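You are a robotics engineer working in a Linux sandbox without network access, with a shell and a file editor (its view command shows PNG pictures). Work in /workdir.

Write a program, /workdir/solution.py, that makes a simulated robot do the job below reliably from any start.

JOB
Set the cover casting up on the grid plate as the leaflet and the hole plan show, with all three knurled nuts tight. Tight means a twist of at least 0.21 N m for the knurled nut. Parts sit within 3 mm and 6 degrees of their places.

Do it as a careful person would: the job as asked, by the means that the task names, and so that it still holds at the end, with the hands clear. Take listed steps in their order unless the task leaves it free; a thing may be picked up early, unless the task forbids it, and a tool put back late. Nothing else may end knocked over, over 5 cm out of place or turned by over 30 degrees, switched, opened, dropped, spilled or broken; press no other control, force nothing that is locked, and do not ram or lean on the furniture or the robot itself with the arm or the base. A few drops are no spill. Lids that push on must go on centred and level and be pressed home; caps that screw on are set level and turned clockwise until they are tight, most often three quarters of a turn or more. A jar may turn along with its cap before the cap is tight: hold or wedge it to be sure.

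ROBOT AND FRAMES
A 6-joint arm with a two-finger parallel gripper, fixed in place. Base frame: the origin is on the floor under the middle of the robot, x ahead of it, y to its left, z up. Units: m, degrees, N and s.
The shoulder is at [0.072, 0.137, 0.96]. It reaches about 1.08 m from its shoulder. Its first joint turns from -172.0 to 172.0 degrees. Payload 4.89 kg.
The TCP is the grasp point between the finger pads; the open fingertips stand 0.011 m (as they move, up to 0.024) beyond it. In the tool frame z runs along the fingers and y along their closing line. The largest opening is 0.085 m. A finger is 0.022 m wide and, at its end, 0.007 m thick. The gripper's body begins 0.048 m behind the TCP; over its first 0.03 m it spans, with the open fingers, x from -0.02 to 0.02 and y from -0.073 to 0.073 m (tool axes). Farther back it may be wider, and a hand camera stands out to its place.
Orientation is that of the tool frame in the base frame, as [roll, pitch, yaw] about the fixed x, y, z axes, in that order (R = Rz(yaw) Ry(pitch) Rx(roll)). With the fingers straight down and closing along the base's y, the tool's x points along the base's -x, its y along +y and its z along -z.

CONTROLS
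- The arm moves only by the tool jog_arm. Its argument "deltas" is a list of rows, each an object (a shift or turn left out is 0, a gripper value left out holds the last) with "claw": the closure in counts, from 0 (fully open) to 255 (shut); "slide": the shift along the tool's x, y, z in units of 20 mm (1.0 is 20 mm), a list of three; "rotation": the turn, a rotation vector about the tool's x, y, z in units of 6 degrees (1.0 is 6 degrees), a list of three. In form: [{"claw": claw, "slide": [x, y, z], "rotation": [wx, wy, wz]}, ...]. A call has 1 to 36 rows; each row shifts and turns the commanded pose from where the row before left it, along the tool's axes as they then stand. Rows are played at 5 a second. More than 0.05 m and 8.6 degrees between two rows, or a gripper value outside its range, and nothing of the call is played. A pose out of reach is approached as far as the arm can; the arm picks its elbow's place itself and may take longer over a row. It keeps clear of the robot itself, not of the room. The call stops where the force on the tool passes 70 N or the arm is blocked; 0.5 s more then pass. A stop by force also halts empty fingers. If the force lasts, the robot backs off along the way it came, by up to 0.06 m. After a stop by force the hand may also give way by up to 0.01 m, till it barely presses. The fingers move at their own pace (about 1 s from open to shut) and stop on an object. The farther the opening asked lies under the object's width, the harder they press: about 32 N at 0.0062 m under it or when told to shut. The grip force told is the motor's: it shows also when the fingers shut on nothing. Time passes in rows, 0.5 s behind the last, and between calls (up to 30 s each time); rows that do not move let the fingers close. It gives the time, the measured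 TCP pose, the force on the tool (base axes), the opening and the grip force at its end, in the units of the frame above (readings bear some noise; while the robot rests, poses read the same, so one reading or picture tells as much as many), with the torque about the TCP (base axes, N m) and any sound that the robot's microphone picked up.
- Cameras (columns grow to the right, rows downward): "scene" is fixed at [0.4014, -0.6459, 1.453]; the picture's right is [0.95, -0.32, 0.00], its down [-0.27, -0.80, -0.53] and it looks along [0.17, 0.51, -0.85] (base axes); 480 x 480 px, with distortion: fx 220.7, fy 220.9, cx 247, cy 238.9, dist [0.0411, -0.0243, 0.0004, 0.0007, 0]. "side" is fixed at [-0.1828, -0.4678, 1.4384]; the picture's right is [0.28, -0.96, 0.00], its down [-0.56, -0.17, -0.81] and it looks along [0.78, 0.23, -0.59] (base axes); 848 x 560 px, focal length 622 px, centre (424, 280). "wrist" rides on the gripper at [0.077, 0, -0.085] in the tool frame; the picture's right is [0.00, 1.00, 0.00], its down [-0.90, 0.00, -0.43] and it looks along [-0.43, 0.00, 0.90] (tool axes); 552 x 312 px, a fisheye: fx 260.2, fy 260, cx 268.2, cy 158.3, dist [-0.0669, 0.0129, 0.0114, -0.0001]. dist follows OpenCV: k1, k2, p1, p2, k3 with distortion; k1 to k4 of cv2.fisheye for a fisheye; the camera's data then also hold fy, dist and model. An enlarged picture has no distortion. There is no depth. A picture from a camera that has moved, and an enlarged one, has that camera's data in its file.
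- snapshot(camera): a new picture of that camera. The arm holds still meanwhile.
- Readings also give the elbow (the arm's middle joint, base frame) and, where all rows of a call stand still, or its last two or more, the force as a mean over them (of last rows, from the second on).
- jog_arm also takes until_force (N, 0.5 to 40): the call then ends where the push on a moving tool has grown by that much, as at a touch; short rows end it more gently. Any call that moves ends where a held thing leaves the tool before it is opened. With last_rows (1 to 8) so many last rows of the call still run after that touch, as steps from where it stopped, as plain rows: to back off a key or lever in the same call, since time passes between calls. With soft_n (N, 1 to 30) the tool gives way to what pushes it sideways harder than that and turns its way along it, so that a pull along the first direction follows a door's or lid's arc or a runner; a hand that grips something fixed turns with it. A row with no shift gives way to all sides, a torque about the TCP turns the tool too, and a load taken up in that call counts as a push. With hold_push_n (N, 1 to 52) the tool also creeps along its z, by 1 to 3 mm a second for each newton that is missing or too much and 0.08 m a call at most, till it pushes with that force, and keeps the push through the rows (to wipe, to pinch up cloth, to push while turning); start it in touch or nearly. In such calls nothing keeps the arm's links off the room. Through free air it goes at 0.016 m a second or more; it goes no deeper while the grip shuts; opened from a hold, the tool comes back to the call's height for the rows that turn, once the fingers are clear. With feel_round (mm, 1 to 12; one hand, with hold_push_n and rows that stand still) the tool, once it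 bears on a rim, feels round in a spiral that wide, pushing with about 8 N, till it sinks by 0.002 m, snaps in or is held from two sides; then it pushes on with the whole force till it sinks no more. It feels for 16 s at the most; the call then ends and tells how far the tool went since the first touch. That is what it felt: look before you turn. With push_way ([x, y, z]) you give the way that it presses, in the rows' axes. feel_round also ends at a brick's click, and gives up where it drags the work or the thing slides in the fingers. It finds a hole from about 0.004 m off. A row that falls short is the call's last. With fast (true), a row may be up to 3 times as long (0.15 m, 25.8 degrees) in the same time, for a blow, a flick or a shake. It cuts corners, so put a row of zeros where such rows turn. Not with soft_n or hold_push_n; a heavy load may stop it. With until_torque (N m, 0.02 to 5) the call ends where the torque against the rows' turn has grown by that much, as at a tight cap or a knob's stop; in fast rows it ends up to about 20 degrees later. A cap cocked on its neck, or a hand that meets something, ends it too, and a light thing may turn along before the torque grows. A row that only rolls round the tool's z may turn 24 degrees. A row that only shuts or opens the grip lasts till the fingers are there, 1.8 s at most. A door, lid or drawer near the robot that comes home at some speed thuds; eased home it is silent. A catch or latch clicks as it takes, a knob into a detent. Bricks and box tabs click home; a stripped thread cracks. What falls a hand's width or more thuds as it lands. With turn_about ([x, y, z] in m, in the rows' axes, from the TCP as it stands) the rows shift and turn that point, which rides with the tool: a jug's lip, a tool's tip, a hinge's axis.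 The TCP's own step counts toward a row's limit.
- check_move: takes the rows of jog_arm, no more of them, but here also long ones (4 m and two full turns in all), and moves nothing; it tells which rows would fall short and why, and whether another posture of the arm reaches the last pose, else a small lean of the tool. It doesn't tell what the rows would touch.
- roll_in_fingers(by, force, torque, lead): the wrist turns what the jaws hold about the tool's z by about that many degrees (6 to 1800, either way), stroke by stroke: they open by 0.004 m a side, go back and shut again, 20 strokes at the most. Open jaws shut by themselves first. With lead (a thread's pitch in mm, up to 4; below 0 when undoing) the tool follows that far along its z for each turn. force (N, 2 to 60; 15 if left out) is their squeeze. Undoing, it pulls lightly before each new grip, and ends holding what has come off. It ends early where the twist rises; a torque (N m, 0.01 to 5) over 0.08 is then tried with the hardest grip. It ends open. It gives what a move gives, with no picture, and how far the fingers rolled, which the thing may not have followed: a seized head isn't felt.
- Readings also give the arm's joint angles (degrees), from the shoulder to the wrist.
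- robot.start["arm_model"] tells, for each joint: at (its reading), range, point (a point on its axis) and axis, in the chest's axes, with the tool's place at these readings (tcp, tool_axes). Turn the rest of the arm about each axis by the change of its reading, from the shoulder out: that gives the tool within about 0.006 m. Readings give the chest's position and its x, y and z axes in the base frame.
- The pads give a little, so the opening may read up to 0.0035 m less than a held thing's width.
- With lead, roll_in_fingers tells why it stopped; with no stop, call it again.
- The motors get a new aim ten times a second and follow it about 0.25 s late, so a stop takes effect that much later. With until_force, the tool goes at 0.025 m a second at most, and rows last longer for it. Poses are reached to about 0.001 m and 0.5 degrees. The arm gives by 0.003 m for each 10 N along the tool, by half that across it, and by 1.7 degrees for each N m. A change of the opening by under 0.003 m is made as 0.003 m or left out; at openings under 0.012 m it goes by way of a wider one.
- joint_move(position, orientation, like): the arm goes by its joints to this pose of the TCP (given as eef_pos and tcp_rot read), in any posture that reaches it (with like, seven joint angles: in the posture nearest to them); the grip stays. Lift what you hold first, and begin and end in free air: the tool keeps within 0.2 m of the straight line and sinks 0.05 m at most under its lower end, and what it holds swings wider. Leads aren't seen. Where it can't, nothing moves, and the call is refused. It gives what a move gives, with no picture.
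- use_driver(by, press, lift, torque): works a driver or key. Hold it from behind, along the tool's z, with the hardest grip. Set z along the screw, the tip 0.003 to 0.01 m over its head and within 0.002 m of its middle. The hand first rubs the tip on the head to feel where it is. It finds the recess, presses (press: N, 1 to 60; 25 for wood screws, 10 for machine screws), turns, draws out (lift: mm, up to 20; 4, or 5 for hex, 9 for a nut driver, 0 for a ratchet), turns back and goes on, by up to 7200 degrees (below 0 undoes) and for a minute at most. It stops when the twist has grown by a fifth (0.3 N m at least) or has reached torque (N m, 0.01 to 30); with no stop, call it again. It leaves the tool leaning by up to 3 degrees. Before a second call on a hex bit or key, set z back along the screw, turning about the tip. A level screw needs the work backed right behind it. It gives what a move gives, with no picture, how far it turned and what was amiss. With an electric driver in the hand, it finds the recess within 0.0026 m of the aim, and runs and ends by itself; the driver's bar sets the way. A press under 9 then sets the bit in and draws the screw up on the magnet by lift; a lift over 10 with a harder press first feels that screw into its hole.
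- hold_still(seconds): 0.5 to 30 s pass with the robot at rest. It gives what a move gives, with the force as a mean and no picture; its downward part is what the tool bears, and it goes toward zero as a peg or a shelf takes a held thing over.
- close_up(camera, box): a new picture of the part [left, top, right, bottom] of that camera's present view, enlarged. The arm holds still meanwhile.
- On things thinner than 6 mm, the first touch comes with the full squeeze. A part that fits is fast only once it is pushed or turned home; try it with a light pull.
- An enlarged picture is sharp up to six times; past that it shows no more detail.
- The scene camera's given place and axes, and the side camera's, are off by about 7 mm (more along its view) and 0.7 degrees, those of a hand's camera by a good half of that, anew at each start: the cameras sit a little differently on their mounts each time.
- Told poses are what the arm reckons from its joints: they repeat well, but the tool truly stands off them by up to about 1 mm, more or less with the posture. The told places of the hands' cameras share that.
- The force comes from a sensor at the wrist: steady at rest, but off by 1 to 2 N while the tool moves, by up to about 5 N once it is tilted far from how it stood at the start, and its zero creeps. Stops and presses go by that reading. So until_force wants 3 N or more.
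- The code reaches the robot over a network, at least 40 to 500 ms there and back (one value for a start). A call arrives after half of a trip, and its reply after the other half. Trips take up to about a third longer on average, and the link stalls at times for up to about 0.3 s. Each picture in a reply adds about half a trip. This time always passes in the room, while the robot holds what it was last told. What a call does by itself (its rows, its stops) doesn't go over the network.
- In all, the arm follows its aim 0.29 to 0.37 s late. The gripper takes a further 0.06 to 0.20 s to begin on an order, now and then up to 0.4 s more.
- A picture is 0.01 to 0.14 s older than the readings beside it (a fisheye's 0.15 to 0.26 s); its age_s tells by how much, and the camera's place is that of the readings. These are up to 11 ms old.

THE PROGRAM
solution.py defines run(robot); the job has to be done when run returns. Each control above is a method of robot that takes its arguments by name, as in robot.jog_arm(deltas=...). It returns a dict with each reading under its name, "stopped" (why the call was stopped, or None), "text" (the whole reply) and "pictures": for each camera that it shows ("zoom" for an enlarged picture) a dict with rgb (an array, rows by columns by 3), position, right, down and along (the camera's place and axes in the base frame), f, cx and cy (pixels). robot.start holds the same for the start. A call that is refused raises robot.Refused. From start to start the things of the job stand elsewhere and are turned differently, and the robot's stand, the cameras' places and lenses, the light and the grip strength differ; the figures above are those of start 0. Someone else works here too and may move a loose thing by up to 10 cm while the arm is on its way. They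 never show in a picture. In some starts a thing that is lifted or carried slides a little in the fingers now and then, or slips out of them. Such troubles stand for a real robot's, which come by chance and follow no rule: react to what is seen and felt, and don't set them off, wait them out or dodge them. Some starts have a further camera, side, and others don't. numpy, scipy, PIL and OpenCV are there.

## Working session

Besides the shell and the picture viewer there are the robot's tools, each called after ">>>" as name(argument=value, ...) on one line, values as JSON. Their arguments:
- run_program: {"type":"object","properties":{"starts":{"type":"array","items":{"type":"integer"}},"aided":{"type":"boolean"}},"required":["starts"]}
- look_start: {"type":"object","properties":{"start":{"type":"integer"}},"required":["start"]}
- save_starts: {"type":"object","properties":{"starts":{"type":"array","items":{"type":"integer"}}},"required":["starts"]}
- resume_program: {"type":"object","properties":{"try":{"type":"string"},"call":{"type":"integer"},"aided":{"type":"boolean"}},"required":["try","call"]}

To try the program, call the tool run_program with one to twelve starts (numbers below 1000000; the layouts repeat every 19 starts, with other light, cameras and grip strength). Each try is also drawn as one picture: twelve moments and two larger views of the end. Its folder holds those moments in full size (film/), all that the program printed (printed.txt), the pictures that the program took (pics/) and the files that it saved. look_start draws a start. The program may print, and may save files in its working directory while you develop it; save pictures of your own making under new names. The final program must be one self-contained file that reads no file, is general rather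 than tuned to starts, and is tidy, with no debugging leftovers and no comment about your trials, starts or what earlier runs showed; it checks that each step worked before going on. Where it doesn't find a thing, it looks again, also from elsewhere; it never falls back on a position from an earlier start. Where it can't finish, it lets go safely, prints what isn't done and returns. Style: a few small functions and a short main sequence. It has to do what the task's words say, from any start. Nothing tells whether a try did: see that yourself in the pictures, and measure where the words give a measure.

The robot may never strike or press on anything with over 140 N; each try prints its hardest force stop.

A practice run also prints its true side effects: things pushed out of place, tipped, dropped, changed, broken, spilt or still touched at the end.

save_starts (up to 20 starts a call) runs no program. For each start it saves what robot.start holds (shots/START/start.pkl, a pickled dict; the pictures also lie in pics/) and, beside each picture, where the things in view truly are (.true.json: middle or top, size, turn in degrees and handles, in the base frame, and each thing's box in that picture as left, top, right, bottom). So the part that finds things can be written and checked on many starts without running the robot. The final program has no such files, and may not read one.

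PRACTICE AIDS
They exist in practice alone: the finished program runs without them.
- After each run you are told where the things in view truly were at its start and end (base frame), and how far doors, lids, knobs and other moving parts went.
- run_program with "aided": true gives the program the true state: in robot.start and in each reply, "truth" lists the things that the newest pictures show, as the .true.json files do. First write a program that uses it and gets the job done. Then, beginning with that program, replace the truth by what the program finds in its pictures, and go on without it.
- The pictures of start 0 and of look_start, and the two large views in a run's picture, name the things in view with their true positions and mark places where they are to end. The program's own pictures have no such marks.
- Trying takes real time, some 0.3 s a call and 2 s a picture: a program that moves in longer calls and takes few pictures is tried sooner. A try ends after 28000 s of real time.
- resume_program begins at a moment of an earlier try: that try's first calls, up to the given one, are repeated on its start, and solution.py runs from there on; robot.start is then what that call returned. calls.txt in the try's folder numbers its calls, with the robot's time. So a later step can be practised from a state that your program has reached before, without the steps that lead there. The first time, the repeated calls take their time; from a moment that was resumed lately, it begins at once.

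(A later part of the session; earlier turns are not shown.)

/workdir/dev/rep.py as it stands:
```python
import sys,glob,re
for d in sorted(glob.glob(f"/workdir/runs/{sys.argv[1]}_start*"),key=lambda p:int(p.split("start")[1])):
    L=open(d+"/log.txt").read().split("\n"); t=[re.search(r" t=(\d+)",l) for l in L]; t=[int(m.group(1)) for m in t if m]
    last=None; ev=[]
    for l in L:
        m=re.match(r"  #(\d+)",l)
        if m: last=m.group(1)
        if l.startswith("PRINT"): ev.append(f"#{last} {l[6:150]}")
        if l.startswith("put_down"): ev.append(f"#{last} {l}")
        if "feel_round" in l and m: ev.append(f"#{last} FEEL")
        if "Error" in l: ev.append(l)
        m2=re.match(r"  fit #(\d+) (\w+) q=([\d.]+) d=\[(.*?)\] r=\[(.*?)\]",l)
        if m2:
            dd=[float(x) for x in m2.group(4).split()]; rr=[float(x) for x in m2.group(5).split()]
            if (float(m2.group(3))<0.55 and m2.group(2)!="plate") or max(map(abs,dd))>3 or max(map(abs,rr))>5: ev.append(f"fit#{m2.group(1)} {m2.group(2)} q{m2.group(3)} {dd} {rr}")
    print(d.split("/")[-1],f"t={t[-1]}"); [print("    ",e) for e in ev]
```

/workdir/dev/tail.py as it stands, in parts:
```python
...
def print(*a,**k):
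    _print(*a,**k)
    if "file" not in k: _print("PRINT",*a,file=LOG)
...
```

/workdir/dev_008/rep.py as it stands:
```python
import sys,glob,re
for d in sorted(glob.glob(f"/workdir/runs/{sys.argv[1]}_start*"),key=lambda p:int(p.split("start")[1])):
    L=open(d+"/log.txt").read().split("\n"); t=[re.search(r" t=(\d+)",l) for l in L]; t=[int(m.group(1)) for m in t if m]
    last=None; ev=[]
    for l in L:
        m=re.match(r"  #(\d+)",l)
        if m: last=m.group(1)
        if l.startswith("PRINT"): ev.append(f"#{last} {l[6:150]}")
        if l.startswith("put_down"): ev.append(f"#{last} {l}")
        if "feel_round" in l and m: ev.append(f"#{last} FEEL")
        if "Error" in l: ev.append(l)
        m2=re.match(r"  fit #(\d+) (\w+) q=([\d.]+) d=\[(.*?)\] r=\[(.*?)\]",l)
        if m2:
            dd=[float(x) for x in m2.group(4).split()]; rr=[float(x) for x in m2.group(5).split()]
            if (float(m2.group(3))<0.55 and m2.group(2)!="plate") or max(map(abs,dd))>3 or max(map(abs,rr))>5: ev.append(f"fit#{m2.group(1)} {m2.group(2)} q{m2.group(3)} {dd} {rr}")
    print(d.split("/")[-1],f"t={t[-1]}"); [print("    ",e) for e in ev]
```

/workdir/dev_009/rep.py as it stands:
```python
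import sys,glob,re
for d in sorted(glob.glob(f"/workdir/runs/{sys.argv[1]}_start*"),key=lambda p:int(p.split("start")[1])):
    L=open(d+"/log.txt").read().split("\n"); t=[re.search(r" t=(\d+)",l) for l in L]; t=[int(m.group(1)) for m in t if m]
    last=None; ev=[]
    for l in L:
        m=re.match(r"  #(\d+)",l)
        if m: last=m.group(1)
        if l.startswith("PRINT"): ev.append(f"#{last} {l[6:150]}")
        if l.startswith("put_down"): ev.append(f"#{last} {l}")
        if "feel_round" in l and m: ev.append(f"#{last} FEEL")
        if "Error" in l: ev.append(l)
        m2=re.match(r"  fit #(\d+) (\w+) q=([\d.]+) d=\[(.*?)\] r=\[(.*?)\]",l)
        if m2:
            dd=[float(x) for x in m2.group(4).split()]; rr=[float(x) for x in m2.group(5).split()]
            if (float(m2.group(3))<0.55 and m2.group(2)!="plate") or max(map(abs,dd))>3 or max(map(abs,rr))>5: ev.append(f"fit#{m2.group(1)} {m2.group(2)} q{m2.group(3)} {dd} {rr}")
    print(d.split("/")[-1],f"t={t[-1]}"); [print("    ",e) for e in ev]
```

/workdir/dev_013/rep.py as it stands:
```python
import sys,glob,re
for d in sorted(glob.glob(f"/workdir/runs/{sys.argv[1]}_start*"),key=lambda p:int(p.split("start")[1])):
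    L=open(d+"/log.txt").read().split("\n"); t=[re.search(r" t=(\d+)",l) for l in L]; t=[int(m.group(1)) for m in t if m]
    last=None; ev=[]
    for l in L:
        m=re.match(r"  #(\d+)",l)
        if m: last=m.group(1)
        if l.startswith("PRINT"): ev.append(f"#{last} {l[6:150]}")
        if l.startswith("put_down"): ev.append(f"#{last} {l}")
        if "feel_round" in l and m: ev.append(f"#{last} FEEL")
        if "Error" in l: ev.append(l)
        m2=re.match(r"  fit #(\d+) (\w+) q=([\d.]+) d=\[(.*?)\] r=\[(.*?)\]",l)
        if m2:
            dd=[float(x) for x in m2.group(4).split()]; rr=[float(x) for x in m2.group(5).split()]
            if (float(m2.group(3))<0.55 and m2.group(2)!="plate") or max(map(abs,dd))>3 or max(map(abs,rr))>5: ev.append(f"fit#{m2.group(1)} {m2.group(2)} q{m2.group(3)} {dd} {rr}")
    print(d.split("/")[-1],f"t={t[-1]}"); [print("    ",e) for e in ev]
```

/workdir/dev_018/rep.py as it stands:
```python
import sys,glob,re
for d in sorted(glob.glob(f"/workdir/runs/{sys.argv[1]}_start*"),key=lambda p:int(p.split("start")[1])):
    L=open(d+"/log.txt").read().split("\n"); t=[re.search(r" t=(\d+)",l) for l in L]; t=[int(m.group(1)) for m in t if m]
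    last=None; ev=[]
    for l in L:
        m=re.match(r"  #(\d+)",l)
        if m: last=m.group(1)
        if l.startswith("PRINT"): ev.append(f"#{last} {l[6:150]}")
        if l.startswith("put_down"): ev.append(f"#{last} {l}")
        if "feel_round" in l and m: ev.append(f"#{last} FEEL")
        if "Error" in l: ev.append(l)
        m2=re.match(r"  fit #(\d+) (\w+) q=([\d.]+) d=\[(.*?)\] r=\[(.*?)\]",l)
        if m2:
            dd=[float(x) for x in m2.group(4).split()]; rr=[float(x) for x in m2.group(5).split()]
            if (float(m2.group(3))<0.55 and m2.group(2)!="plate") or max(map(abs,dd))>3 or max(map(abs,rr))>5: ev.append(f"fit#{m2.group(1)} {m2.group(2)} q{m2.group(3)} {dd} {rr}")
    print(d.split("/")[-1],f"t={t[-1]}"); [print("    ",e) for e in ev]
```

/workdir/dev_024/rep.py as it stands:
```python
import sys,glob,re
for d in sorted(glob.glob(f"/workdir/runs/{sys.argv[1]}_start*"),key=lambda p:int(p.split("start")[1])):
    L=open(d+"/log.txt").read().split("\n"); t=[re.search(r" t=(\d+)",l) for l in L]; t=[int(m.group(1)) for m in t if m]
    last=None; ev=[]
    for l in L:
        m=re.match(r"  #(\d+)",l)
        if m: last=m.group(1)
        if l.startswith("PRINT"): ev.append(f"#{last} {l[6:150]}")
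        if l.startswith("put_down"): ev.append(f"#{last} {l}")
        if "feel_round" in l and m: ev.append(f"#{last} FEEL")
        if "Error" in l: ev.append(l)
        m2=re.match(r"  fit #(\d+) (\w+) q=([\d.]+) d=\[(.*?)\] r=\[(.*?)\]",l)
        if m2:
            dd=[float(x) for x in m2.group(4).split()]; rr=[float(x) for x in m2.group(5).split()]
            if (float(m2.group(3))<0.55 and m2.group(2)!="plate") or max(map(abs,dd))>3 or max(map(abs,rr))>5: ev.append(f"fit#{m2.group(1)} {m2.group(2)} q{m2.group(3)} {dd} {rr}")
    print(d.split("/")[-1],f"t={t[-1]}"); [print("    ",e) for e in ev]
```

>>> run_program(starts=[40,41,42,43,44,45,46,47,48,49,50,51])

```text
start 40: the program ran to its end; ended at 1271 s after 304 calls; force stops 0; side effects: none; picture: runs/025_start40/film.png
truly, at the start (base frame, m): rest button middle [0.857, -0.169, 0.756], turned 101.0 degrees; rest button middle [0.621, -0.029, 0.756], turned -44.0 degrees; rest button middle [0.469, -0.239, 0.756], turned 52.0 degrees; bullet dowel middle [0.826, -0.257, 0.763], turned 117.0 degrees; bullet dowel middle [0.763, 0.007, 0.763], turned 132.0 degrees; heel post middle [0.652, -0.145, 0.764], turned 79.0 degrees; heel post middle [0.572, -0.139, 0.764], turned 112.0 degrees; heel post middle [0.745, -0.171, 0.764], turned 132.0 degrees; probe ball post middle [0.776, -0.199, 0.766], turned -9.0 degrees; cover casting middle [0.478, -0.547, 0.756], turned -110.0 degrees; strap clamp middle [0.108, -0.553, 0.746], turned -141.0 degrees; thick washer middle [0.255, -0.46, 0.755], turned -135.0 degrees; strap clamp middle [0.386, -0.417, 0.746], turned -46.0 degrees; thick washer middle [0.291, -0.494, 0.755], turned -138.0 degrees; strap clamp middle [0.428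, -0.683, 0.746], turned -9.0 degrees; thick washer middle [0.325, -0.53, 0.755], turned -135.0 degrees
truly, at the end (base frame, m): rest button middle [0.605, -0.321, 0.766], turned 71.0 degrees; rest button middle [0.577, -0.237, 0.766], turned -15.0 degrees; rest button middle [0.52, -0.293, 0.766], turned -8.0 degrees; bullet dowel middle [0.633, -0.293, 0.774], turned 102.0 degrees; bullet dowel middle [0.548, -0.322, 0.773], turned 147.0 degrees; heel post middle [0.662, -0.378, 0.774], turned 19.0 degrees; heel post middle [0.633, -0.18, 0.774], turned 172.0 degrees; heel post middle [0.463, -0.35, 0.774], turned 57.0 degrees; probe ball post middle [0.577, -0.463, 0.776], turned -99.0 degrees; cover casting middle [0.576, -0.294, 0.798], turned -135.0 degrees; strap clamp middle [0.607, -0.207, 0.798], turned 45.0 degrees; thick washer middle [0.492, -0.321, 0.807], turned 135.0 degrees; strap clamp middle [0.634, -0.352, 0.798], turned -45.0 degrees; thick washer middle [0.633, -0.35, 0.807], turned -137.0 degrees; strap clamp middle [0.491, -0.323, 0.798], turned -135.0 degrees; thick washer middle [0.605, -0.208, 0.807], turned -45.0 degrees
The casting is set up and its three nuts are tight.

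start 41: the program ran to its end; ended at 1291 s after 341 calls; force stops 0; side effects: none; picture: runs/025_start41/film.png
truly, at the start (base frame, m): rest button middle [0.792, -0.288, 0.75], turned 45.0 degrees; rest button middle [0.935, -0.207, 0.756], turned -30.0 degrees; rest button middle [0.854, -0.322, 0.756], turned -117.0 degrees; bullet dowel middle [0.975, -0.152, 0.763], turned 125.0 degrees; bullet dowel middle [0.765, -0.394, 0.763], turned -111.0 degrees; heel post middle [0.633, -0.161, 0.764], turned 8.0 degrees; heel post middle [0.92, -0.249, 0.764], turned -163.0 degrees; heel post middle [0.665, -0.082, 0.764], turned -49.0 degrees; probe ball post middle [0.863, -0.25, 0.766], turned -51.0 degrees; cover casting middle [0.503, -0.605, 0.756], turned 102.0 degrees; strap clamp middle [0.444, -0.33, 0.746], turned -91.0 degrees; thick washer middle [0.29, -0.495, 0.755], turned -135.0 degrees; strap clamp middle [0.42, -0.452, 0.746], turned 0.0 degrees; thick washer middle [0.325, -0.53, 0.755], turned -135.0 degrees; strap clamp middle [0.507, -0.235, 0.746], turned 153.0 degrees; thick washer middle [0.361, -0.566, 0.755], turned -135.0 degrees
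truly, at the end (base frame, m): rest button middle [0.64, -0.357, 0.766], turned -136.0 degrees; rest button middle [0.556, -0.328, 0.766], turned -90.0 degrees; rest button middle [0.611, -0.272, 0.766], turned -72.0 degrees; bullet dowel middle [0.668, -0.328, 0.773], turned 95.0 degrees; bullet dowel middle [0.584, -0.357, 0.773], turned -111.0 degrees; heel post middle [0.668, -0.215, 0.774], turned 68.0 degrees; heel post middle [0.697, -0.414, 0.774], turned -178.0 degrees; heel post middle [0.498, -0.385, 0.774], turned -154.0 degrees; probe ball post middle [0.612, -0.498, 0.776], turned -67.0 degrees; cover casting middle [0.612, -0.328, 0.798], turned -134.0 degrees; strap clamp middle [0.641, -0.242, 0.798], turned 45.0 degrees; thick washer middle [0.668, -0.385, 0.807], turned -135.0 degrees; strap clamp middle [0.525, -0.358, 0.798], turned -135.0 degrees; thick washer middle [0.526, -0.357, 0.807], turned 135.0 degrees; strap clamp middle [0.671, -0.387, 0.798], turned -45.0 degrees; thick washer middle [0.64, -0.243, 0.807], turned -45.0 degrees
clamp at B1: it slipped from the fingers
The casting is set up and its three nuts are tight.

start 42: the program ran to its end; ended at 1361 s after 377 calls; force stops 0; side effects: none; picture: runs/025_start42/film.png
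truly, at the start (base frame, m): rest button middle [0.981, -0.163, 0.756], turned 29.0 degrees; rest button middle [0.632, -0.061, 0.756], turned -160.0 degrees; rest button middle [0.725, -0.009, 0.756], turned -151.0 degrees; bullet dowel middle [0.717, -0.077, 0.763], turned 160.0 degrees; bullet dowel middle [0.853, -0.293, 0.763], turned 98.0 degrees; heel post middle [0.695, -0.159, 0.764], turned 20.0 degrees; heel post middle [0.925, -0.23, 0.764], turned 33.0 degrees; heel post middle [0.904, 0.004, 0.764], turned -10.0 degrees; probe ball post middle [0.556, -0.272, 0.766], turned -31.0 degrees; cover casting middle [0.535, -0.586, 0.756], turned 31.0 degrees; strap clamp middle [0.407, -0.438, 0.746], turned 41.0 degrees; thick washer middle [0.29, -0.495, 0.755], turned -135.0 degrees; strap clamp middle [0.262, -0.636, 0.746], turned 54.0 degrees; thick washer middle [0.325, -0.53, 0.755], turned -135.0 degrees; strap clamp middle [0.447, -0.489, 0.746], turned -146.0 degrees; thick washer middle [0.361, -0.566, 0.755], turned -135.0 degrees
truly, at the end (base frame, m): rest button middle [0.641, -0.357, 0.766], turned 0.0 degrees; rest button middle [0.556, -0.329, 0.766], turned 110.0 degrees; rest button middle [0.611, -0.272, 0.766], turned -119.0 degrees; bullet dowel middle [0.668, -0.329, 0.773], turned 130.0 degrees; bullet dowel middle [0.583, -0.357, 0.773], turned 75.0 degrees; heel post middle [0.669, -0.216, 0.774], turned 79.0 degrees; heel post middle [0.697, -0.413, 0.774], turned 91.0 degrees; heel post middle [0.499, -0.385, 0.774], turned -105.0 degrees; probe ball post middle [0.612, -0.499, 0.776], turned -30.0 degrees; cover casting middle [0.612, -0.329, 0.798], turned -135.0 degrees; strap clamp middle [0.526, -0.359, 0.798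], turned -136.0 degrees; thick washer middle [0.526, -0.357, 0.807], turned 135.0 degrees; strap clamp middle [0.642, -0.243, 0.798], turned 45.0 degrees; thick washer middle [0.641, -0.244, 0.807], turned -45.0 degrees; strap clamp middle [0.67, -0.387, 0.798], turned -45.0 degrees; thick washer middle [0.669, -0.386, 0.807], turned 157.0 degrees
dowel at C3: stopped in row 5: the held thing left the tool; the commanded pose is now the measured one
washer at B1: it slipped from the fingers
The casting is set up and its three nuts are tight.

start 43: the program ran to its end; ended at 1278 s after 346 calls; force stops 0; side effects: none; picture: runs/025_start43/film.png
truly, at the start (base frame, m): rest button middle [0.851, 0.04, 0.756], turned -105.0 degrees; rest button middle [0.686, 0.002, 0.756], turned 120.0 degrees; rest button middle [0.872, -0.083, 0.756], turned -166.0 degrees; bullet dowel middle [0.767, -0.217, 0.763], turned -33.0 degrees; bullet dowel middle [0.626, 0.032, 0.763], turned -167.0 degrees; heel post middle [0.619, -0.082, 0.764], turned -120.0 degrees; heel post middle [0.545, -0.056, 0.764], turned -74.0 degrees; heel post middle [0.838, -0.247, 0.764], turned -10.0 degrees; probe ball post middle [0.429, -0.228, 0.766], turned -115.0 degrees; cover casting middle [0.391, -0.578, 0.756], turned -40.0 degrees; strap clamp middle [0.3, -0.348, 0.746], turned 9.0 degrees; thick washer middle [0.219, -0.424, 0.755], turned -135.0 degrees; strap clamp middle [0.155, -0.498, 0.746], turned -45.0 degrees; thick washer middle [0.255, -0.46, 0.755], turned -135.0 degrees; strap clamp middle [0.373, -0.405, 0.746], turned -145.0 degrees; thick washer middle [0.29, -0.495, 0.755], turned -135.0 degrees
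truly, at the end (base frame, m): rest button middle [0.541, -0.202, 0.766], turned -90.0 degrees; rest button middle [0.57, -0.286, 0.766], turned 90.0 degrees; rest button middle [0.485, -0.258, 0.766], turned 105.0 degrees; bullet dowel middle [0.598, -0.258, 0.773], turned -49.0 degrees; bullet dowel middle [0.512, -0.286, 0.773], turned 163.0 degrees; heel post middle [0.428, -0.315, 0.774], turned 135.0 degrees; heel post middle [0.626, -0.342, 0.774], turned -89.0 degrees; heel post middle [0.598, -0.145, 0.774], turned 47.0 degrees; probe ball post middle [0.541, -0.428, 0.776], turned -130.0 degrees; cover casting middle [0.541, -0.258, 0.798], turned -135.0 degrees; strap clamp middle [0.456, -0.288, 0.798], turned -135.0 degrees; thick washer middle [0.597, -0.315, 0.807], turned -135.0 degrees; strap clamp middle [0.571, -0.172, 0.798], turned 45.0 degrees; thick washer middle [0.456, -0.286, 0.807], turned 135.0 degrees; strap clamp middle [0.599, -0.316, 0.798], turned -45.0 degrees; thick washer middle [0.57, -0.173, 0.807], turned -56.0 degrees
nut at D4: the fingers did not get round it
nut at D4: stopped in row 14: the held thing left the tool; the commanded pose is now the measured one
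The casting is set up and its three nuts are tight.

start 44: the program ran to its end; ended at 1193 s after 311 calls; force stops 0; side effects: none; picture: runs/025_start44/film.png
truly, at the start (base frame, m): rest button middle [0.691, -0.272, 0.756], turned 70.0 degrees; rest button middle [0.729, -0.222, 0.756], turned -48.0 degrees; rest button middle [1.102, -0.063, 0.756], turned -64.0 degrees; bullet dowel middle [1.048, -0.331, 0.763], turned -116.0 degrees; bullet dowel middle [1.048, -0.223, 0.763], turned -177.0 degrees; heel post middle [0.83, -0.068, 0.764], turned 155.0 degrees; heel post middle [0.906, 0.02, 0.764], turned -56.0 degrees; heel post middle [0.825, -0.144, 0.764], turned 49.0 degrees; probe ball post middle [0.597, -0.283, 0.766], turned -154.0 degrees; cover casting middle [0.669, -0.591, 0.756], turned 6.0 degrees; strap clamp middle [0.519, -0.34, 0.746], turned -136.0 degrees; thick washer middle [0.431, -0.495, 0.755], turned -135.0 degrees; strap clamp middle [0.404, -0.659, 0.746], turned -26.0 degrees; thick washer middle [0.467, -0.53, 0.755], turned -135.0 degrees; strap clamp middle [0.513, -0.726, 0.746], turned 72.0 degrees; thick washer middle [0.502, -0.566, 0.755], turned -135.0 degrees
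truly, at the end (base frame, m): rest button middle [0.697, -0.329, 0.766], turned 130.0 degrees; rest button middle [0.753, -0.272, 0.766], turned -1.0 degrees; rest button middle [0.781, -0.357, 0.766], turned -94.0 degrees; bullet dowel middle [0.809, -0.329, 0.773], turned 139.0 degrees; bullet dowel middle [0.724, -0.357, 0.773], turned 32.0 degrees; heel post middle [0.809, -0.216, 0.774], turned -160.0 degrees; heel post middle [0.838, -0.414, 0.774], turned -72.0 degrees; heel post middle [0.64, -0.385, 0.774], turned 95.0 degrees; probe ball post middle [0.753, -0.499, 0.776], turned -154.0 degrees; cover casting middle [0.753, -0.329, 0.798], turned -135.0 degrees; strap clamp middle [0.811, -0.387, 0.798], turned -45.0 degrees; thick washer middle [0.81, -0.386, 0.807], turned -135.0 degrees; strap clamp middle [0.783, -0.243, 0.798], turned 45.0 degrees; thick washer middle [0.669, -0.357, 0.807], turned -45.0 degrees; strap clamp middle [0.667, -0.358, 0.798], turned -135.0 degrees; thick washer middle [0.782, -0.244, 0.807], turned -46.0 degrees
The casting is set up and its three nuts are tight.

start 45: the program ran to its end; ended at 1172 s after 305 calls; force stops 0; side effects: none; picture: runs/025_start45/film.png
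truly, at the start (base frame, m): rest button middle [0.58, -0.179, 0.756], turned -168.0 degrees; rest button middle [0.482, -0.208, 0.756], turned 146.0 degrees; rest button middle [0.61, -0.138, 0.756], turned 22.0 degrees; bullet dowel middle [0.887, -0.244, 0.763], turned -91.0 degrees; bullet dowel middle [0.739, 0.05, 0.763], turned -108.0 degrees; heel post middle [0.765, -0.358, 0.764], turned 3.0 degrees; heel post middle [0.798, -0.472, 0.764], turned -149.0 degrees; heel post middle [0.653, -0.182, 0.764], turned 114.0 degrees; probe ball post middle [0.732, -0.417, 0.766], turned -31.0 degrees; cover casting middle [0.297, -0.749, 0.756], turned -5.0 degrees; strap clamp middle [0.375, -0.309, 0.746], turned 67.0 degrees; thick washer middle [0.219, -0.495, 0.755], turned -135.0 degrees; strap clamp middle [0.21, -0.63, 0.746], turned 168.0 degrees; thick washer middle [0.255, -0.53, 0.755], turned -135.0 degrees; strap clamp middle [0.466, -0.608, 0.746], turned -79.0 degrees; thick washer middle [0.29, -0.566, 0.755], turned -135.0 degrees
truly, at the end (base frame, m): rest button middle [0.57, -0.357, 0.766], turned -168.0 degrees; rest button middle [0.541, -0.272, 0.766], turned -154.0 degrees; rest button middle [0.484, -0.329, 0.766], turned -54.0 degrees; bullet dowel middle [0.598, -0.329, 0.774], turned -105.0 degrees; bullet dowel middle [0.513, -0.357, 0.773], turned -153.0 degrees; heel post middle [0.428, -0.386, 0.774], turned -87.0 degrees; heel post middle [0.627, -0.413, 0.774], turned 121.0 degrees; heel post middle [0.598, -0.216, 0.774], turned 174.0 degrees; probe ball post middle [0.541, -0.498, 0.776], turned -46.0 degrees; cover casting middle [0.541, -0.33, 0.798], turned -135.0 degrees; strap clamp middle [0.599, -0.387, 0.798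], turned -45.0 degrees; thick washer middle [0.598, -0.386, 0.807], turned -135.0 degrees; strap clamp middle [0.455, -0.359, 0.798], turned -135.0 degrees; thick washer middle [0.456, -0.357, 0.807], turned 135.0 degrees; strap clamp middle [0.571, -0.243, 0.798], turned 45.0 degrees; thick washer middle [0.569, -0.244, 0.807], turned -45.0 degrees
The casting is set up and its three nuts are tight.

start 46: the program ran to its end; ended at 1311 s after 345 calls; force stops 0; side effects: none; picture: runs/025_start46/film.png
truly, at the start (base frame, m): rest button middle [0.731, 0.145, 0.756], turned -146.0 degrees; rest button middle [0.7, -0.019, 0.75], turned 30.0 degrees; rest button middle [0.786, -0.272, 0.756], turned 36.0 degrees; bullet dowel middle [0.883, 0.112, 0.763], turned -171.0 degrees; bullet dowel middle [0.954, -0.054, 0.763], turned 84.0 degrees; heel post middle [0.902, -0.146, 0.764], turned 20.0 degrees; heel post middle [0.611, -0.056, 0.764], turned 146.0 degrees; heel post middle [1.016, 0.085, 0.764], turned -63.0 degrees; probe ball post middle [0.728, -0.083, 0.749], turned -155.0 degrees; cover casting middle [0.504, -0.436, 0.756], turned -122.0 degrees; strap clamp middle [0.203, -0.497, 0.746], turned -155.0 degrees; thick washer middle [0.29, -0.353, 0.755], turned -135.0 degrees; strap clamp middle [0.422, -0.216, 0.746], turned -52.0 degrees; thick washer middle [0.325, -0.389, 0.755], turned -135.0 degrees; strap clamp middle [0.53, -0.103, 0.746], turned -84.0 degrees; thick washer middle [0.361, -0.424, 0.755], turned -135.0 degrees
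truly, at the end (base frame, m): rest button middle [0.555, -0.187, 0.766], turned -132.0 degrees; rest button middle [0.64, -0.216, 0.766], turned -109.0 degrees; rest button middle [0.612, -0.13, 0.766], turned 82.0 degrees; bullet dowel middle [0.669, -0.187, 0.773], turned 115.0 degrees; bullet dowel middle [0.583, -0.216, 0.773], turned 84.0 degrees; heel post middle [0.668, -0.074, 0.774], turned 67.0 degrees; heel post middle [0.499, -0.243, 0.774], turned -169.0 degrees; heel post middle [0.697, -0.272, 0.774], turned 12.0 degrees; probe ball post middle [0.612, -0.357, 0.776], turned -150.0 degrees; cover casting middle [0.612, -0.188, 0.798], turned -135.0 degrees; strap clamp middle [0.525, -0.217, 0.798], turned -135.0 degrees; thick washer middle [0.669, -0.244, 0.807], turned -146.0 degrees; strap clamp middle [0.642, -0.101, 0.798], turned 45.0 degrees; thick washer middle [0.528, -0.215, 0.807], turned -45.0 degrees; strap clamp middle [0.67, -0.245, 0.798], turned -45.0 degrees; thick washer middle [0.641, -0.102, 0.807], turned -58.0 degrees
ball at G5: there is no room to grip the ball
ball at G5: there is no room to grip the ball
The casting is set up and its three nuts are tight.

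start 47: the program ran to its end; ended at 1197 s after 325 calls; force stops 0; side effects: none; picture: runs/025_start47/film.png
truly, at the start (base frame, m): rest button middle [0.828, -0.015, 0.756], turned 123.0 degrees; rest button middle [0.781, -0.208, 0.756], turned 40.0 degrees; rest button middle [0.663, 0.07, 0.756], turned 165.0 degrees; bullet dowel middle [0.663, -0.39, 0.763], turned 157.0 degrees; bullet dowel middle [0.482, -0.091, 0.763], turned 11.0 degrees; heel post middle [0.683, -0.335, 0.764], turned -58.0 degrees; heel post middle [0.709, -0.228, 0.764], turned -113.0 degrees; heel post middle [0.89, -0.141, 0.764], turned 61.0 degrees; probe ball post middle [0.535, -0.064, 0.766], turned -132.0 degrees; cover casting middle [0.379, -0.545, 0.756], turned -49.0 degrees; strap clamp middle [0.234, -0.374, 0.746], turned 21.0 degrees; thick washer middle [0.184, -0.46, 0.755], turned -135.0 degrees; strap clamp middle [0.305, -0.42, 0.746], turned -147.0 degrees; thick washer middle [0.219, -0.495, 0.755], turned -135.0 degrees; strap clamp middle [0.335, -0.274, 0.746], turned 9.0 degrees; thick washer middle [0.255, -0.53, 0.755], turned -135.0 degrees
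truly, at the end (base frame, m): rest button middle [0.449, -0.294, 0.766], turned 31.0 degrees; rest button middle [0.506, -0.237, 0.766], turned 86.0 degrees; rest button middle [0.534, -0.321, 0.766], turned 120.0 degrees; bullet dowel middle [0.478, -0.322, 0.773], turned 156.0 degrees; bullet dowel middle [0.562, -0.294, 0.773], turned -3.0 degrees; heel post middle [0.591, -0.378, 0.774], turned -58.0 degrees; heel post middle [0.562, -0.18, 0.774], turned -52.0 degrees; heel post middle [0.392, -0.35, 0.774], turned -44.0 degrees; probe ball post middle [0.506, -0.463, 0.776], turned -163.0 degrees; cover casting middle [0.506, -0.294, 0.798], turned -135.0 degrees; strap clamp middle [0.536, -0.208, 0.798], turned 45.0 degrees; thick washer middle [0.563, -0.35, 0.807], turned -135.0 degrees; strap clamp middle [0.564, -0.351, 0.798], turned -45.0 degrees; thick washer middle [0.421, -0.322, 0.807], turned 134.0 degrees; strap clamp middle [0.42, -0.324, 0.798], turned -135.0 degrees; thick washer middle [0.534, -0.209, 0.807], turned -45.0 degrees
nut at F1: the fingers did not get round it
The casting is set up and its three nuts are tight.

start 48: the program ran to its end; ended at 1224 s after 327 calls; force stops 0; side effects: none; picture: runs/025_start48/film.png
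truly, at the start (base frame, m): rest button middle [0.989, -0.141, 0.756], turned -88.0 degrees; rest button middle [0.801, -0.233, 0.756], turned -70.0 degrees; rest button middle [0.878, -0.331, 0.756], turned -30.0 degrees; bullet dowel middle [0.853, 0.009, 0.763], turned 65.0 degrees; bullet dowel middle [0.896, -0.017, 0.763], turned 53.0 degrees; heel post middle [0.841, -0.266, 0.764], turned -149.0 degrees; heel post middle [0.632, -0.175, 0.764], turned 143.0 degrees; heel post middle [0.51, -0.262, 0.764], turned 107.0 degrees; probe ball post middle [0.764, -0.404, 0.766], turned 105.0 degrees; cover casting middle [0.47, -0.648, 0.756], turned 150.0 degrees; strap clamp middle [0.396, -0.385, 0.746], turned -120.0 degrees; thick washer middle [0.29, -0.495, 0.755], turned -135.0 degrees; strap clamp middle [0.44, -0.487, 0.746], turned 34.0 degrees; thick washer middle [0.325, -0.53, 0.755], turned -135.0 degrees; strap clamp middle [0.202, -0.494, 0.746], turned -134.0 degrees; thick washer middle [0.361, -0.566, 0.755], turned -135.0 degrees
truly, at the end (base frame, m): rest button middle [0.612, -0.272, 0.766], turned -73.0 degrees; rest button middle [0.64, -0.358, 0.766], turned -86.0 degrees; rest button middle [0.555, -0.329, 0.766], turned -105.0 degrees; bullet dowel middle [0.584, -0.357, 0.773], turned 5.0 degrees; bullet dowel middle [0.668, -0.329, 0.773], turned 23.0 degrees; heel post middle [0.697, -0.413, 0.774], turned -149.0 degrees; heel post middle [0.668, -0.216, 0.774], turned -157.0 degrees; heel post middle [0.499, -0.385, 0.774], turned 32.0 degrees; probe ball post middle [0.612, -0.499, 0.776], turned 105.0 degrees; cover casting middle [0.612, -0.329, 0.798], turned -135.0 degrees; strap clamp middle [0.525, -0.36, 0.798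], turned -135.0 degrees; thick washer middle [0.669, -0.386, 0.807], turned -135.0 degrees; strap clamp middle [0.67, -0.387, 0.798], turned -45.0 degrees; thick washer middle [0.527, -0.357, 0.807], turned 135.0 degrees; strap clamp middle [0.641, -0.243, 0.798], turned 45.0 degrees; thick washer middle [0.64, -0.244, 0.807], turned -45.0 degrees
button at C1: the fingers did not get round it
The casting is set up and its three nuts are tight.

start 49: the program ran to its end; ended at 1346 s after 357 calls; force stops 0; side effects: none; picture: runs/025_start49/film.png
truly, at the start (base frame, m): rest button middle [0.937, -0.219, 0.756], turned -43.0 degrees; rest button middle [0.668, -0.118, 0.756], turned 17.0 degrees; rest button middle [0.893, -0.24, 0.756], turned 112.0 degrees; bullet dowel middle [0.784, 0.059, 0.763], turned 69.0 degrees; bullet dowel middle [0.697, -0.084, 0.763], turned -92.0 degrees; heel post middle [0.965, -0.261, 0.764], turned 14.0 degrees; heel post middle [0.999, -0.197, 0.764], turned 60.0 degrees; heel post middle [0.872, -0.379, 0.764], turned 122.0 degrees; probe ball post middle [0.83, 0.033, 0.766], turned 177.0 degrees; cover casting middle [0.582, -0.483, 0.756], turned -17.0 degrees; strap clamp middle [0.494, -0.242, 0.746], turned 29.0 degrees; thick washer middle [0.36, -0.424, 0.755], turned -132.0 degrees; strap clamp middle [0.304, -0.399, 0.746], turned 24.0 degrees; thick washer middle [0.396, -0.46, 0.755], turned -135.0 degrees; strap clamp middle [0.53, -0.595, 0.746], turned -35.0 degrees; thick washer middle [0.431, -0.495, 0.755], turned -135.0 degrees
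truly, at the end (base frame, m): rest button middle [0.626, -0.259, 0.766], turned -119.0 degrees; rest button middle [0.682, -0.202, 0.766], turned 32.0 degrees; rest button middle [0.711, -0.287, 0.766], turned -120.0 degrees; bullet dowel middle [0.654, -0.287, 0.773], turned 25.0 degrees; bullet dowel middle [0.739, -0.258, 0.773], turned -122.0 degrees; heel post middle [0.569, -0.315, 0.774], turned 45.0 degrees; heel post middle [0.767, -0.343, 0.774], turned 150.0 degrees; heel post middle [0.74, -0.145, 0.774], turned 62.0 degrees; probe ball post middle [0.683, -0.428, 0.776], turned 147.0 degrees; cover casting middle [0.683, -0.259, 0.798], turned -135.0 degrees; strap clamp middle [0.74, -0.317, 0.798], turned -45.0 degrees; thick washer middle [0.739, -0.315, 0.807], turned -93.0 degrees; strap clamp middle [0.597, -0.288, 0.798], turned -135.0 degrees; thick washer middle [0.598, -0.287, 0.807], turned -45.0 degrees; strap clamp middle [0.713, -0.172, 0.798], turned 45.0 degrees; thick washer middle [0.711, -0.173, 0.807], turned -45.0 degrees
button at D3: the fingers did not get round it
washer at D4: stopped in row 11: the held thing left the tool; the commanded pose is now the measured one
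The casting is set up and its three nuts are tight.

start 50: the program ran to its end; ended at 1233 s after 305 calls; force stops 0; side effects: none; picture: runs/025_start50/film.png
truly, at the start (base frame, m): rest button middle [0.91, -0.166, 0.756], turned 71.0 degrees; rest button middle [0.495, -0.231, 0.756], turned -92.0 degrees; rest button middle [0.858, -0.021, 0.756], turned 70.0 degrees; bullet dowel middle [0.967, 0.005, 0.763], turned -118.0 degrees; bullet dowel middle [0.493, -0.157, 0.763], turned -19.0 degrees; heel post middle [0.667, -0.122, 0.764], turned -24.0 degrees; heel post middle [0.589, -0.127, 0.764], turned 67.0 degrees; heel post middle [0.563, -0.092, 0.764], turned 148.0 degrees; probe ball post middle [0.549, -0.161, 0.766], turned -97.0 degrees; cover casting middle [0.491, -0.525, 0.756], turned -90.0 degrees; strap clamp middle [0.209, -0.42, 0.746], turned 60.0 degrees; thick washer middle [0.255, -0.46, 0.755], turned -135.0 degrees; strap clamp middle [0.373, -0.434, 0.746], turned -60.0 degrees; thick washer middle [0.29, -0.495, 0.755], turned -135.0 degrees; strap clamp middle [0.375, -0.305, 0.746], turned -28.0 degrees; thick washer middle [0.325, -0.53, 0.755], turned -135.0 degrees
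truly, at the end (base frame, m): rest button middle [0.52, -0.293, 0.766], turned -19.0 degrees; rest button middle [0.577, -0.237, 0.766], turned -32.0 degrees; rest button middle [0.604, -0.322, 0.766], turned 39.0 degrees; bullet dowel middle [0.548, -0.322, 0.773], turned -118.0 degrees; bullet dowel middle [0.633, -0.294, 0.773], turned -33.0 degrees; heel post middle [0.463, -0.35, 0.774], turned -113.0 degrees; heel post middle [0.661, -0.378, 0.774], turned 36.0 degrees; heel post middle [0.633, -0.18, 0.774], turned -153.0 degrees; probe ball post middle [0.576, -0.464, 0.776], turned -127.0 degrees; cover casting middle [0.577, -0.294, 0.798], turned -135.0 degrees; strap clamp middle [0.634, -0.351, 0.798], turned -45.0 degrees; thick washer middle [0.633, -0.35, 0.807], turned -135.0 degrees; strap clamp middle [0.606, -0.208, 0.798], turned 45.0 degrees; thick washer middle [0.492, -0.322, 0.807], turned 135.0 degrees; strap clamp middle [0.49, -0.324, 0.798], turned -135.0 degrees; thick washer middle [0.604, -0.208, 0.807], turned -45.0 degrees
The casting is set up and its three nuts are tight.

start 51: the program ran to its end; ended at 1247 s after 322 calls; force stops 0; side effects: none; picture: runs/025_start51/film.png
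truly, at the start (base frame, m): rest button middle [0.837, 0.334, 0.756], turned -1.0 degrees; rest button middle [0.637, -0.093, 0.756], turned 114.0 degrees; rest button middle [0.709, 0.296, 0.756], turned -78.0 degrees; bullet dowel middle [0.798, 0.33, 0.763], turned -177.0 degrees; bullet dowel middle [0.716, 0.388, 0.763], turned -171.0 degrees; heel post middle [0.57, 0.119, 0.764], turned -92.0 degrees; heel post middle [0.881, 0.159, 0.764], turned 46.0 degrees; heel post middle [0.71, 0.104, 0.764], turned -117.0 degrees; probe ball post middle [0.602, -0.033, 0.766], turned 38.0 degrees; cover casting middle [0.828, -0.342, 0.756], turned -120.0 degrees; strap clamp middle [0.591, -0.329, 0.746], turned 127.0 degrees; thick washer middle [0.605, -0.445, 0.755], turned -90.0 degrees; strap clamp middle [0.698, -0.33, 0.746], turned 122.0 degrees; thick washer middle [0.655, -0.445, 0.755], turned -90.0 degrees; strap clamp middle [0.738, -0.574, 0.746], turned -87.0 degrees; thick washer middle [0.705, -0.445, 0.755], turned -90.0 degrees
truly, at the end (base frame, m): rest button middle [0.675, -0.06, 0.766], turned -76.0 degrees; rest button middle [0.755, -0.1, 0.766], turned 99.0 degrees; rest button middle [0.675, -0.14, 0.766], turned -154.0 degrees; bullet dowel middle [0.755, -0.06, 0.774], turned 152.0 degrees; bullet dowel middle [0.715, -0.14, 0.773], turned 174.0 degrees; heel post middle [0.675, 0.02, 0.774], turned -167.0 degrees; heel post middle [0.675, -0.22, 0.774], turned -29.0 degrees; heel post middle [0.835, -0.1, 0.774], turned -41.0 degrees; probe ball post middle [0.835, -0.22, 0.776], turned 23.0 degrees; cover casting middle [0.716, -0.1, 0.798], turned -90.0 degrees; strap clamp middle [0.675, -0.019, 0.798], turned 90.0 degrees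; thick washer middle [0.796, -0.1, 0.807], turned -90.0 degrees; strap clamp middle [0.675, -0.182, 0.798], turned -90.0 degrees; thick washer middle [0.675, -0.181, 0.807], turned -180.0 degrees; strap clamp middle [0.797, -0.1, 0.798], turned 0.0 degrees; thick washer middle [0.676, -0.02, 0.807], turned 180.0 degrees
The casting is set up and its three nuts are tight.
```

```bash
cd /workdir/dev; python3 rep.py 025 | cut -c1-170; grep -n "ball" ../runs/025_start46/log.txt | cut -c1-420 | tail -24; ls ../runs/025_start46/stock*
```

```text
025_start40 t=1271
     #302 The casting is set up and its three nuts are tight.
025_start41 t=1290
     #57 put_down at [-127.  168.    5.]
     #135 FEEL
     fit#162 casting q0.95 [-0.3, 0.6, 5.4] [0.1, -0.1, 0.1]
     #174 clamp at B1: it slipped from the fingers
     fit#176 clamp q0.14 [-1.2, -0.8, 0.3] [0.0, -0.0, 2.3]
     #200 FEEL
     #339 The casting is set up and its three nuts are tight.
025_start42 t=1361
     #73 dowel at C3: stopped in row 5: the held thing left the tool; the commanded pose is now the measured one
     fit#75 dowel q0.00 [0.0, 0.0, 0.0] [0.0, 0.0, 0.0]
     #109 put_down at [350.  40.   6.]
     fit#117 dowel q1.00 [-3.1, -2.9, 0.1] [-0.2, -0.1, 0.6]
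     fit#124 dowel q0.45 [2.0, 0.7, 1.8] [0.3, 3.4, 0.0]
     fit#129 dowel q0.35 [0.3, -1.8, -0.2] [0.0, 0.0, -0.0]
     #168 put_down at [350.  55.   8.]
     #253 washer at B1: it slipped from the fingers
     fit#255 washer q0.20 [-0.1, 2.5, -0.3] [0.0, 0.0, 0.0]
     fit#290 washer q0.54 [1.5, 0.3, -0.6] [-0.2, -2.0, -0.0]
     #375 The casting is set up and its three nuts are tight.
025_start43 t=1278
     #91 FEEL
     #122 FEEL
     #279 nut at D4: the fingers did not get round it
     fit#281 nut q0.07 [4.0, -1.9, 0.0] [0.0, -0.0, -0.0]
     #301 nut at D4: stopped in row 14: the held thing left the tool; the commanded pose is now the measured one
     fit#303 nut q0.07 [1.7, -4.2, 0.0] [0.0, -0.0, -0.0]
     #344 The casting is set up and its three nuts are tight.
025_start44 t=1193
     #111 FEEL
     #309 The casting is set up and its three nuts are tight.
025_start45 t=1172
     #303 The casting is set up and its three nuts are tight.
025_start46 t=1311
     #108 FEEL
     fit#150 casting q0.86 [0.6, 1.0, 7.8] [0.1, -0.5, -0.0]
     #289 ball at G5: there is no room to grip the ball
     fit#292 ball q0.10 [-0.8, -0.8, 0.0] [0.0, 0.0, -0.0]
     #303 ball at G5: there is no room to grip the ball
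     fit#306 ball q0.08 [0.7, -0.2, 0.0] [0.0, 0.0, 0.0]
     #323 put_down at [213. -60.   4.]
     fit#338 ball q0.91 [3.0, -0.1, 2.1] [0.4, 7.4, 0.0]
     #341 FEEL
     #343 The casting is set up and its three nuts are tight.
025_start47 t=1197
     #122 FEEL
     #261 nut at F1: the fingers did not get round it
     fit#263 nut q0.04 [-0.3, -3.3, 0.0] [0.0, 0.0, 0.0]
     #323 The casting is set up and its three nuts are tight.
025_start48 t=1224
     #28 button at C1: the fingers did not get round it
     fit#30 button q0.10 [0.5, -4.5, 0.0] [0.0, 0.0, -0.0]
     fit#221 washer q0.50 [-0.2, 0.1, 0.7] [-0.0, -0.0, -0.0]
     #325 The casting is set up and its three nuts are tight.
025_start49 t=1346
     #56 button at D3: the fingers did not get round it
     fit#58 button q0.11 [3.1, -2.8, 0.0] [0.0, -0.0, -0.0]
     #77 put_down at [210. -80.   5.]
     #262 washer at D4: stopped in row 11: the held thing left the tool; the commanded pose is now the measured one
     fit#264 washer q0.24 [0.2, 3.4, -0.1] [0.0, 0.0, 0.0]
     #355 The casting is set up and its three nuts are tight.
025_start50 t=1233
     #303 The casting is set up and its three nuts are tight.
025_start51 t=1247
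     #81 FEEL
     #284 put_down at [ -1. 167.   6.]
     #320 The casting is set up and its three nuts are tight.
12:stock: sheet[193. 268.] plan[-261.  287.] rack[-300.  -25.] holder[ 345. -100.] casting[252.  59.] washer[ 345. -150.] washer[345. -50.] washer[ 345. -100.] clamp[ 508. -110.] clamp[  -2. -157.] clamp[ 155. -154.] dowel[-404.  -59.] nut[423.   1.] dowel[-336.  108.] nut[ 537. -176.] nut[ 277. -133.] heel[-234.  137.] heel[-479.   54.] heel[ -92. -133.] ball[-155.  -31.]L button[-181.  -96.]L button[-63. 143.] butt
419:install ======== ball [120.  80.  14.] attempt 0
420:drag_free ('ball',)
421:  TROUBLE in drag_free : there is no room to grip the ball
422:  TROUBLE in install : there is no room to grip the ball
423:PRINT ball at G5: there is no room to grip the ball
424:install ======== ball [120.  80.  14.] attempt 1
428:  fit #292 ball q=0.10 d=[-0.8 -0.8  0. ] r=[ 0.  0. -0.]
435:stock: sheet[193. 268.] plan[-261.  287.] rack[-300.  -25.] holder[ 345. -100.] ball[-156.  -31.]L
436:drag_free ('ball',)
437:  TROUBLE in drag_free : there is no room to grip the ball
438:  TROUBLE in install : there is no room to grip the ball
439:PRINT ball at G5: there is no room to grip the ball
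440:install ======== ball [120.  80.  14.] attempt 2
444:  fit #306 ball q=0.08 d=[ 0.7 -0.2  0. ] r=[0. 0. 0.]
450:stock: sheet[193. 268.] plan[-261.  287.] rack[-300.  -25.] holder[ 345. -100.] ball[-155.  -31.]L
451:pick ball at [-155.  -31.  -13.] cost 10.1 lean 6/0
454:  fit #319 ball q=0.75 d=[ 0.8  1.  -0.1] r=[ 1.5  2.  -3.5]
466:pick ball at [220. -60. -13.] cost 5.7 lean 35/55
469:  fit #331 ball q=0.96 d=[ 0.7 -0.5  0. ] r=[-0.  -0.3 -0.8]
478:  fit #338 ball q=0.91 d=[ 3.  -0.1  2.1] r=[0.4 7.4 0. ]
488:  fit #344 ball q=0.80 d=[ 0.2  0.3 -0.2] r=[ 0.1 -0.1  0. ]
../runs/025_start46/stock012.jpg
../runs/025_start46/stock294.jpg
../runs/025_start46/stock308.jpg
```

```bash
cd /workdir/dev; sed -n 451,470p ../runs/025_start46/log.txt | cut -c1-230; ls ../runs/025_start46/fit31*; python3 -c "
import cv2
a=cv2.imread('../runs/025_start46/fit319.jpg'); print(a.shape); cv2.imwrite('../v/a.jpg',a)"; cat t_plan.py | head -30
```

```text
pick ball at [-155.  -31.  -13.] cost 10.1 lean 6/0
  #317 t=1242 jog_arm rows=15  pos=[0.7323, -0.0779, 0.863] F=[0.1, 1.0, 0.2] T=[-0.12, 0.03, 0.0] w=0.0592 g=0.2 stop=None
  #318 t=1244 jog_arm rows=3  pos=[0.7323, -0.0769, 0.8366] F=[0.4, -0.4, 0.4] T=[0.07, 0.06, 0.01] w=0.0592 g=0.0 stop=None
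  fit #319 ball q=0.75 d=[ 0.8  1.  -0.1] r=[ 1.5  2.  -3.5]
  rivals [(0, 0.18), (1, 0.75), (1, 0.48)]
  #320 t=1246 jog_arm rows=3  pos=[0.7338, -0.078, 0.8115] F=[0.3, 0.7, 0.6] T=[-0.09, 0.04, 0.01] w=0.0592 g=0.0 stop=None
  #321 t=1250 jog_arm rows=14 {'until_force': 5} pos=[0.7343, -0.0772, 0.767] F=[0.3, 0.6, 0.7] T=[-0.07, 0.03, 0.02] w=0.0592 g=0.1 stop=None
  #322 t=1252 jog_arm rows=1  pos=[0.7342, -0.0771, 0.7672] F=[0.5, 0.5, 0.7] T=[-0.04, 0.07, 0.02] w=0.0528 g=35.7 stop=None
  #323 t=1254 jog_arm rows=6  pos=[0.7344, -0.0772, 0.7969] F=[0.1, 0.5, -0.4] T=[-0.05, 0.01, -0.01] w=0.0528 g=34.7 stop=None
put_down at [213. -60.   4.]
  #324 t=1260 jog_arm rows=21  pos=[0.447, -0.3227, 0.8621] F=[0.5, 0.8, -0.3] T=[-0.08, 0.06, 0.0] w=0.0528 g=35.3 stop=None
  #325 t=1261 jog_arm rows=4  pos=[0.4486, -0.3231, 0.7867] F=[0.4, 0.6, 0.2] T=[-0.06, 0.05, 0.01] w=0.0528 g=35.3 stop=None
  #326 t=1266 jog_arm rows=19 {'until_force': 4} pos=[0.4489, -0.3231, 0.7668] F=[0.1, 0.7, 0.8] T=[-0.1, 0.01, 0.01] w=0.0528 g=35.1 stop=stopped in row 18: the force on the tool changed by as much as was asked; the commanded pos
  #327 t=1267 jog_arm rows=1  pos=[0.4489, -0.3231, 0.7668] F=[0.0, 0.7, 0.2] T=[-0.1, 0.0, 0.02] w=0.062 g=0.1 stop=None
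  #328 t=1269 jog_arm rows=7  pos=[0.4486, -0.3228, 0.8418] F=[0.0, 0.4, -0.2] T=[-0.04, -0.01, 0.0] w=0.062 g=0.1 stop=None
pick ball at [220. -60. -13.] cost 5.7 lean 35/55
  #329 t=1274 jog_arm rows=19  pos=[0.436, -0.3202, 0.8581] F=[1.4, 1.8, 0.9] T=[-0.15, 0.23, -0.15] w=0.0248 g=0.0 stop=None
  #330 t=1276 jog_arm rows=3  pos=[0.4359, -0.3202, 0.8389] F=[0.9, 2.0, 1.2] T=[-0.14, 0.21, -0.12] w=0.0248 g=0.1 stop=None
  fit #331 ball q=0.96 d=[ 0.7 -0.5  0. ] r=[-0.  -0.3 -0.8]
  rivals [(0, 0.2), (1, 0.96), (1, 0.54)]
../runs/025_start46/fit319.jpg
(552, 552, 3)
import sys,time,os
exec(open("/workdir/dev/data.py").read())
def surveyed(s):
    arm,eye,plate,views=prepared(s); b=Bench(plate); b.find_top(views); f=f"/tmp/bench{s}.pkl"
    if os.path.exists(f): b.things=[Thing(*t) for t in pickle.load(open(f,"rb"))]
    else:
        b.take_stock(views)
        pickle.dump([(t.kind,t.pose,t.loose) for t in b.things],open(f,"wb"))
    return arm,eye,b,views
if __name__=="__main__":
  for s in [int(a) for a in sys.argv[1:]]:
    arm,eye,b,views=surveyed(s); out=[]; t0=time.time()
    rel=lambda p:np.round(apply(inverse(b.plate),p)*1000)
    for kind,name,h,yaw in STEPS:
        goal=b.plate@shift(*np.multiply([*grid_place(name).values(), h], MM)) @ turn(z=yaw)
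        for _ in range(4):
            plans=[p for p in (plan_move(arm,b,t,goal,upright_grips(kind)) for t in b.loose(kind)) if p]
            if plans:
                p=min(plans,key=lambda p:p.cost); t=p.thing
                if p.cost>3.5: out.append(f"{kind}:{p.cost:.1f}/{angle(p.take[:3,2],-UP):.0f}")
                break
            p=plan_room(arm,b,kind,goal)
            if p is None: out.append(f"**{kind} NONE**"); t=b.loose(kind)[0]; break
            f=rel(p.thing.middle); p.thing.pose=p.put@inverse(p.grip.pose)
            out.append(f"[shift {p.thing.kind} {f}->{rel(p.thing.middle)} axis {heading((inverse(b.plate)@p.thing.pose)[:3,2]):.0f} w{p.grip.width*1000:.0f} cost {p.cost:.1f}]")
        t.pose,t.loose=goal,False
    print(s,len(b.things),f"{time.time()-t0:.0f}s"," ".join(out))
```

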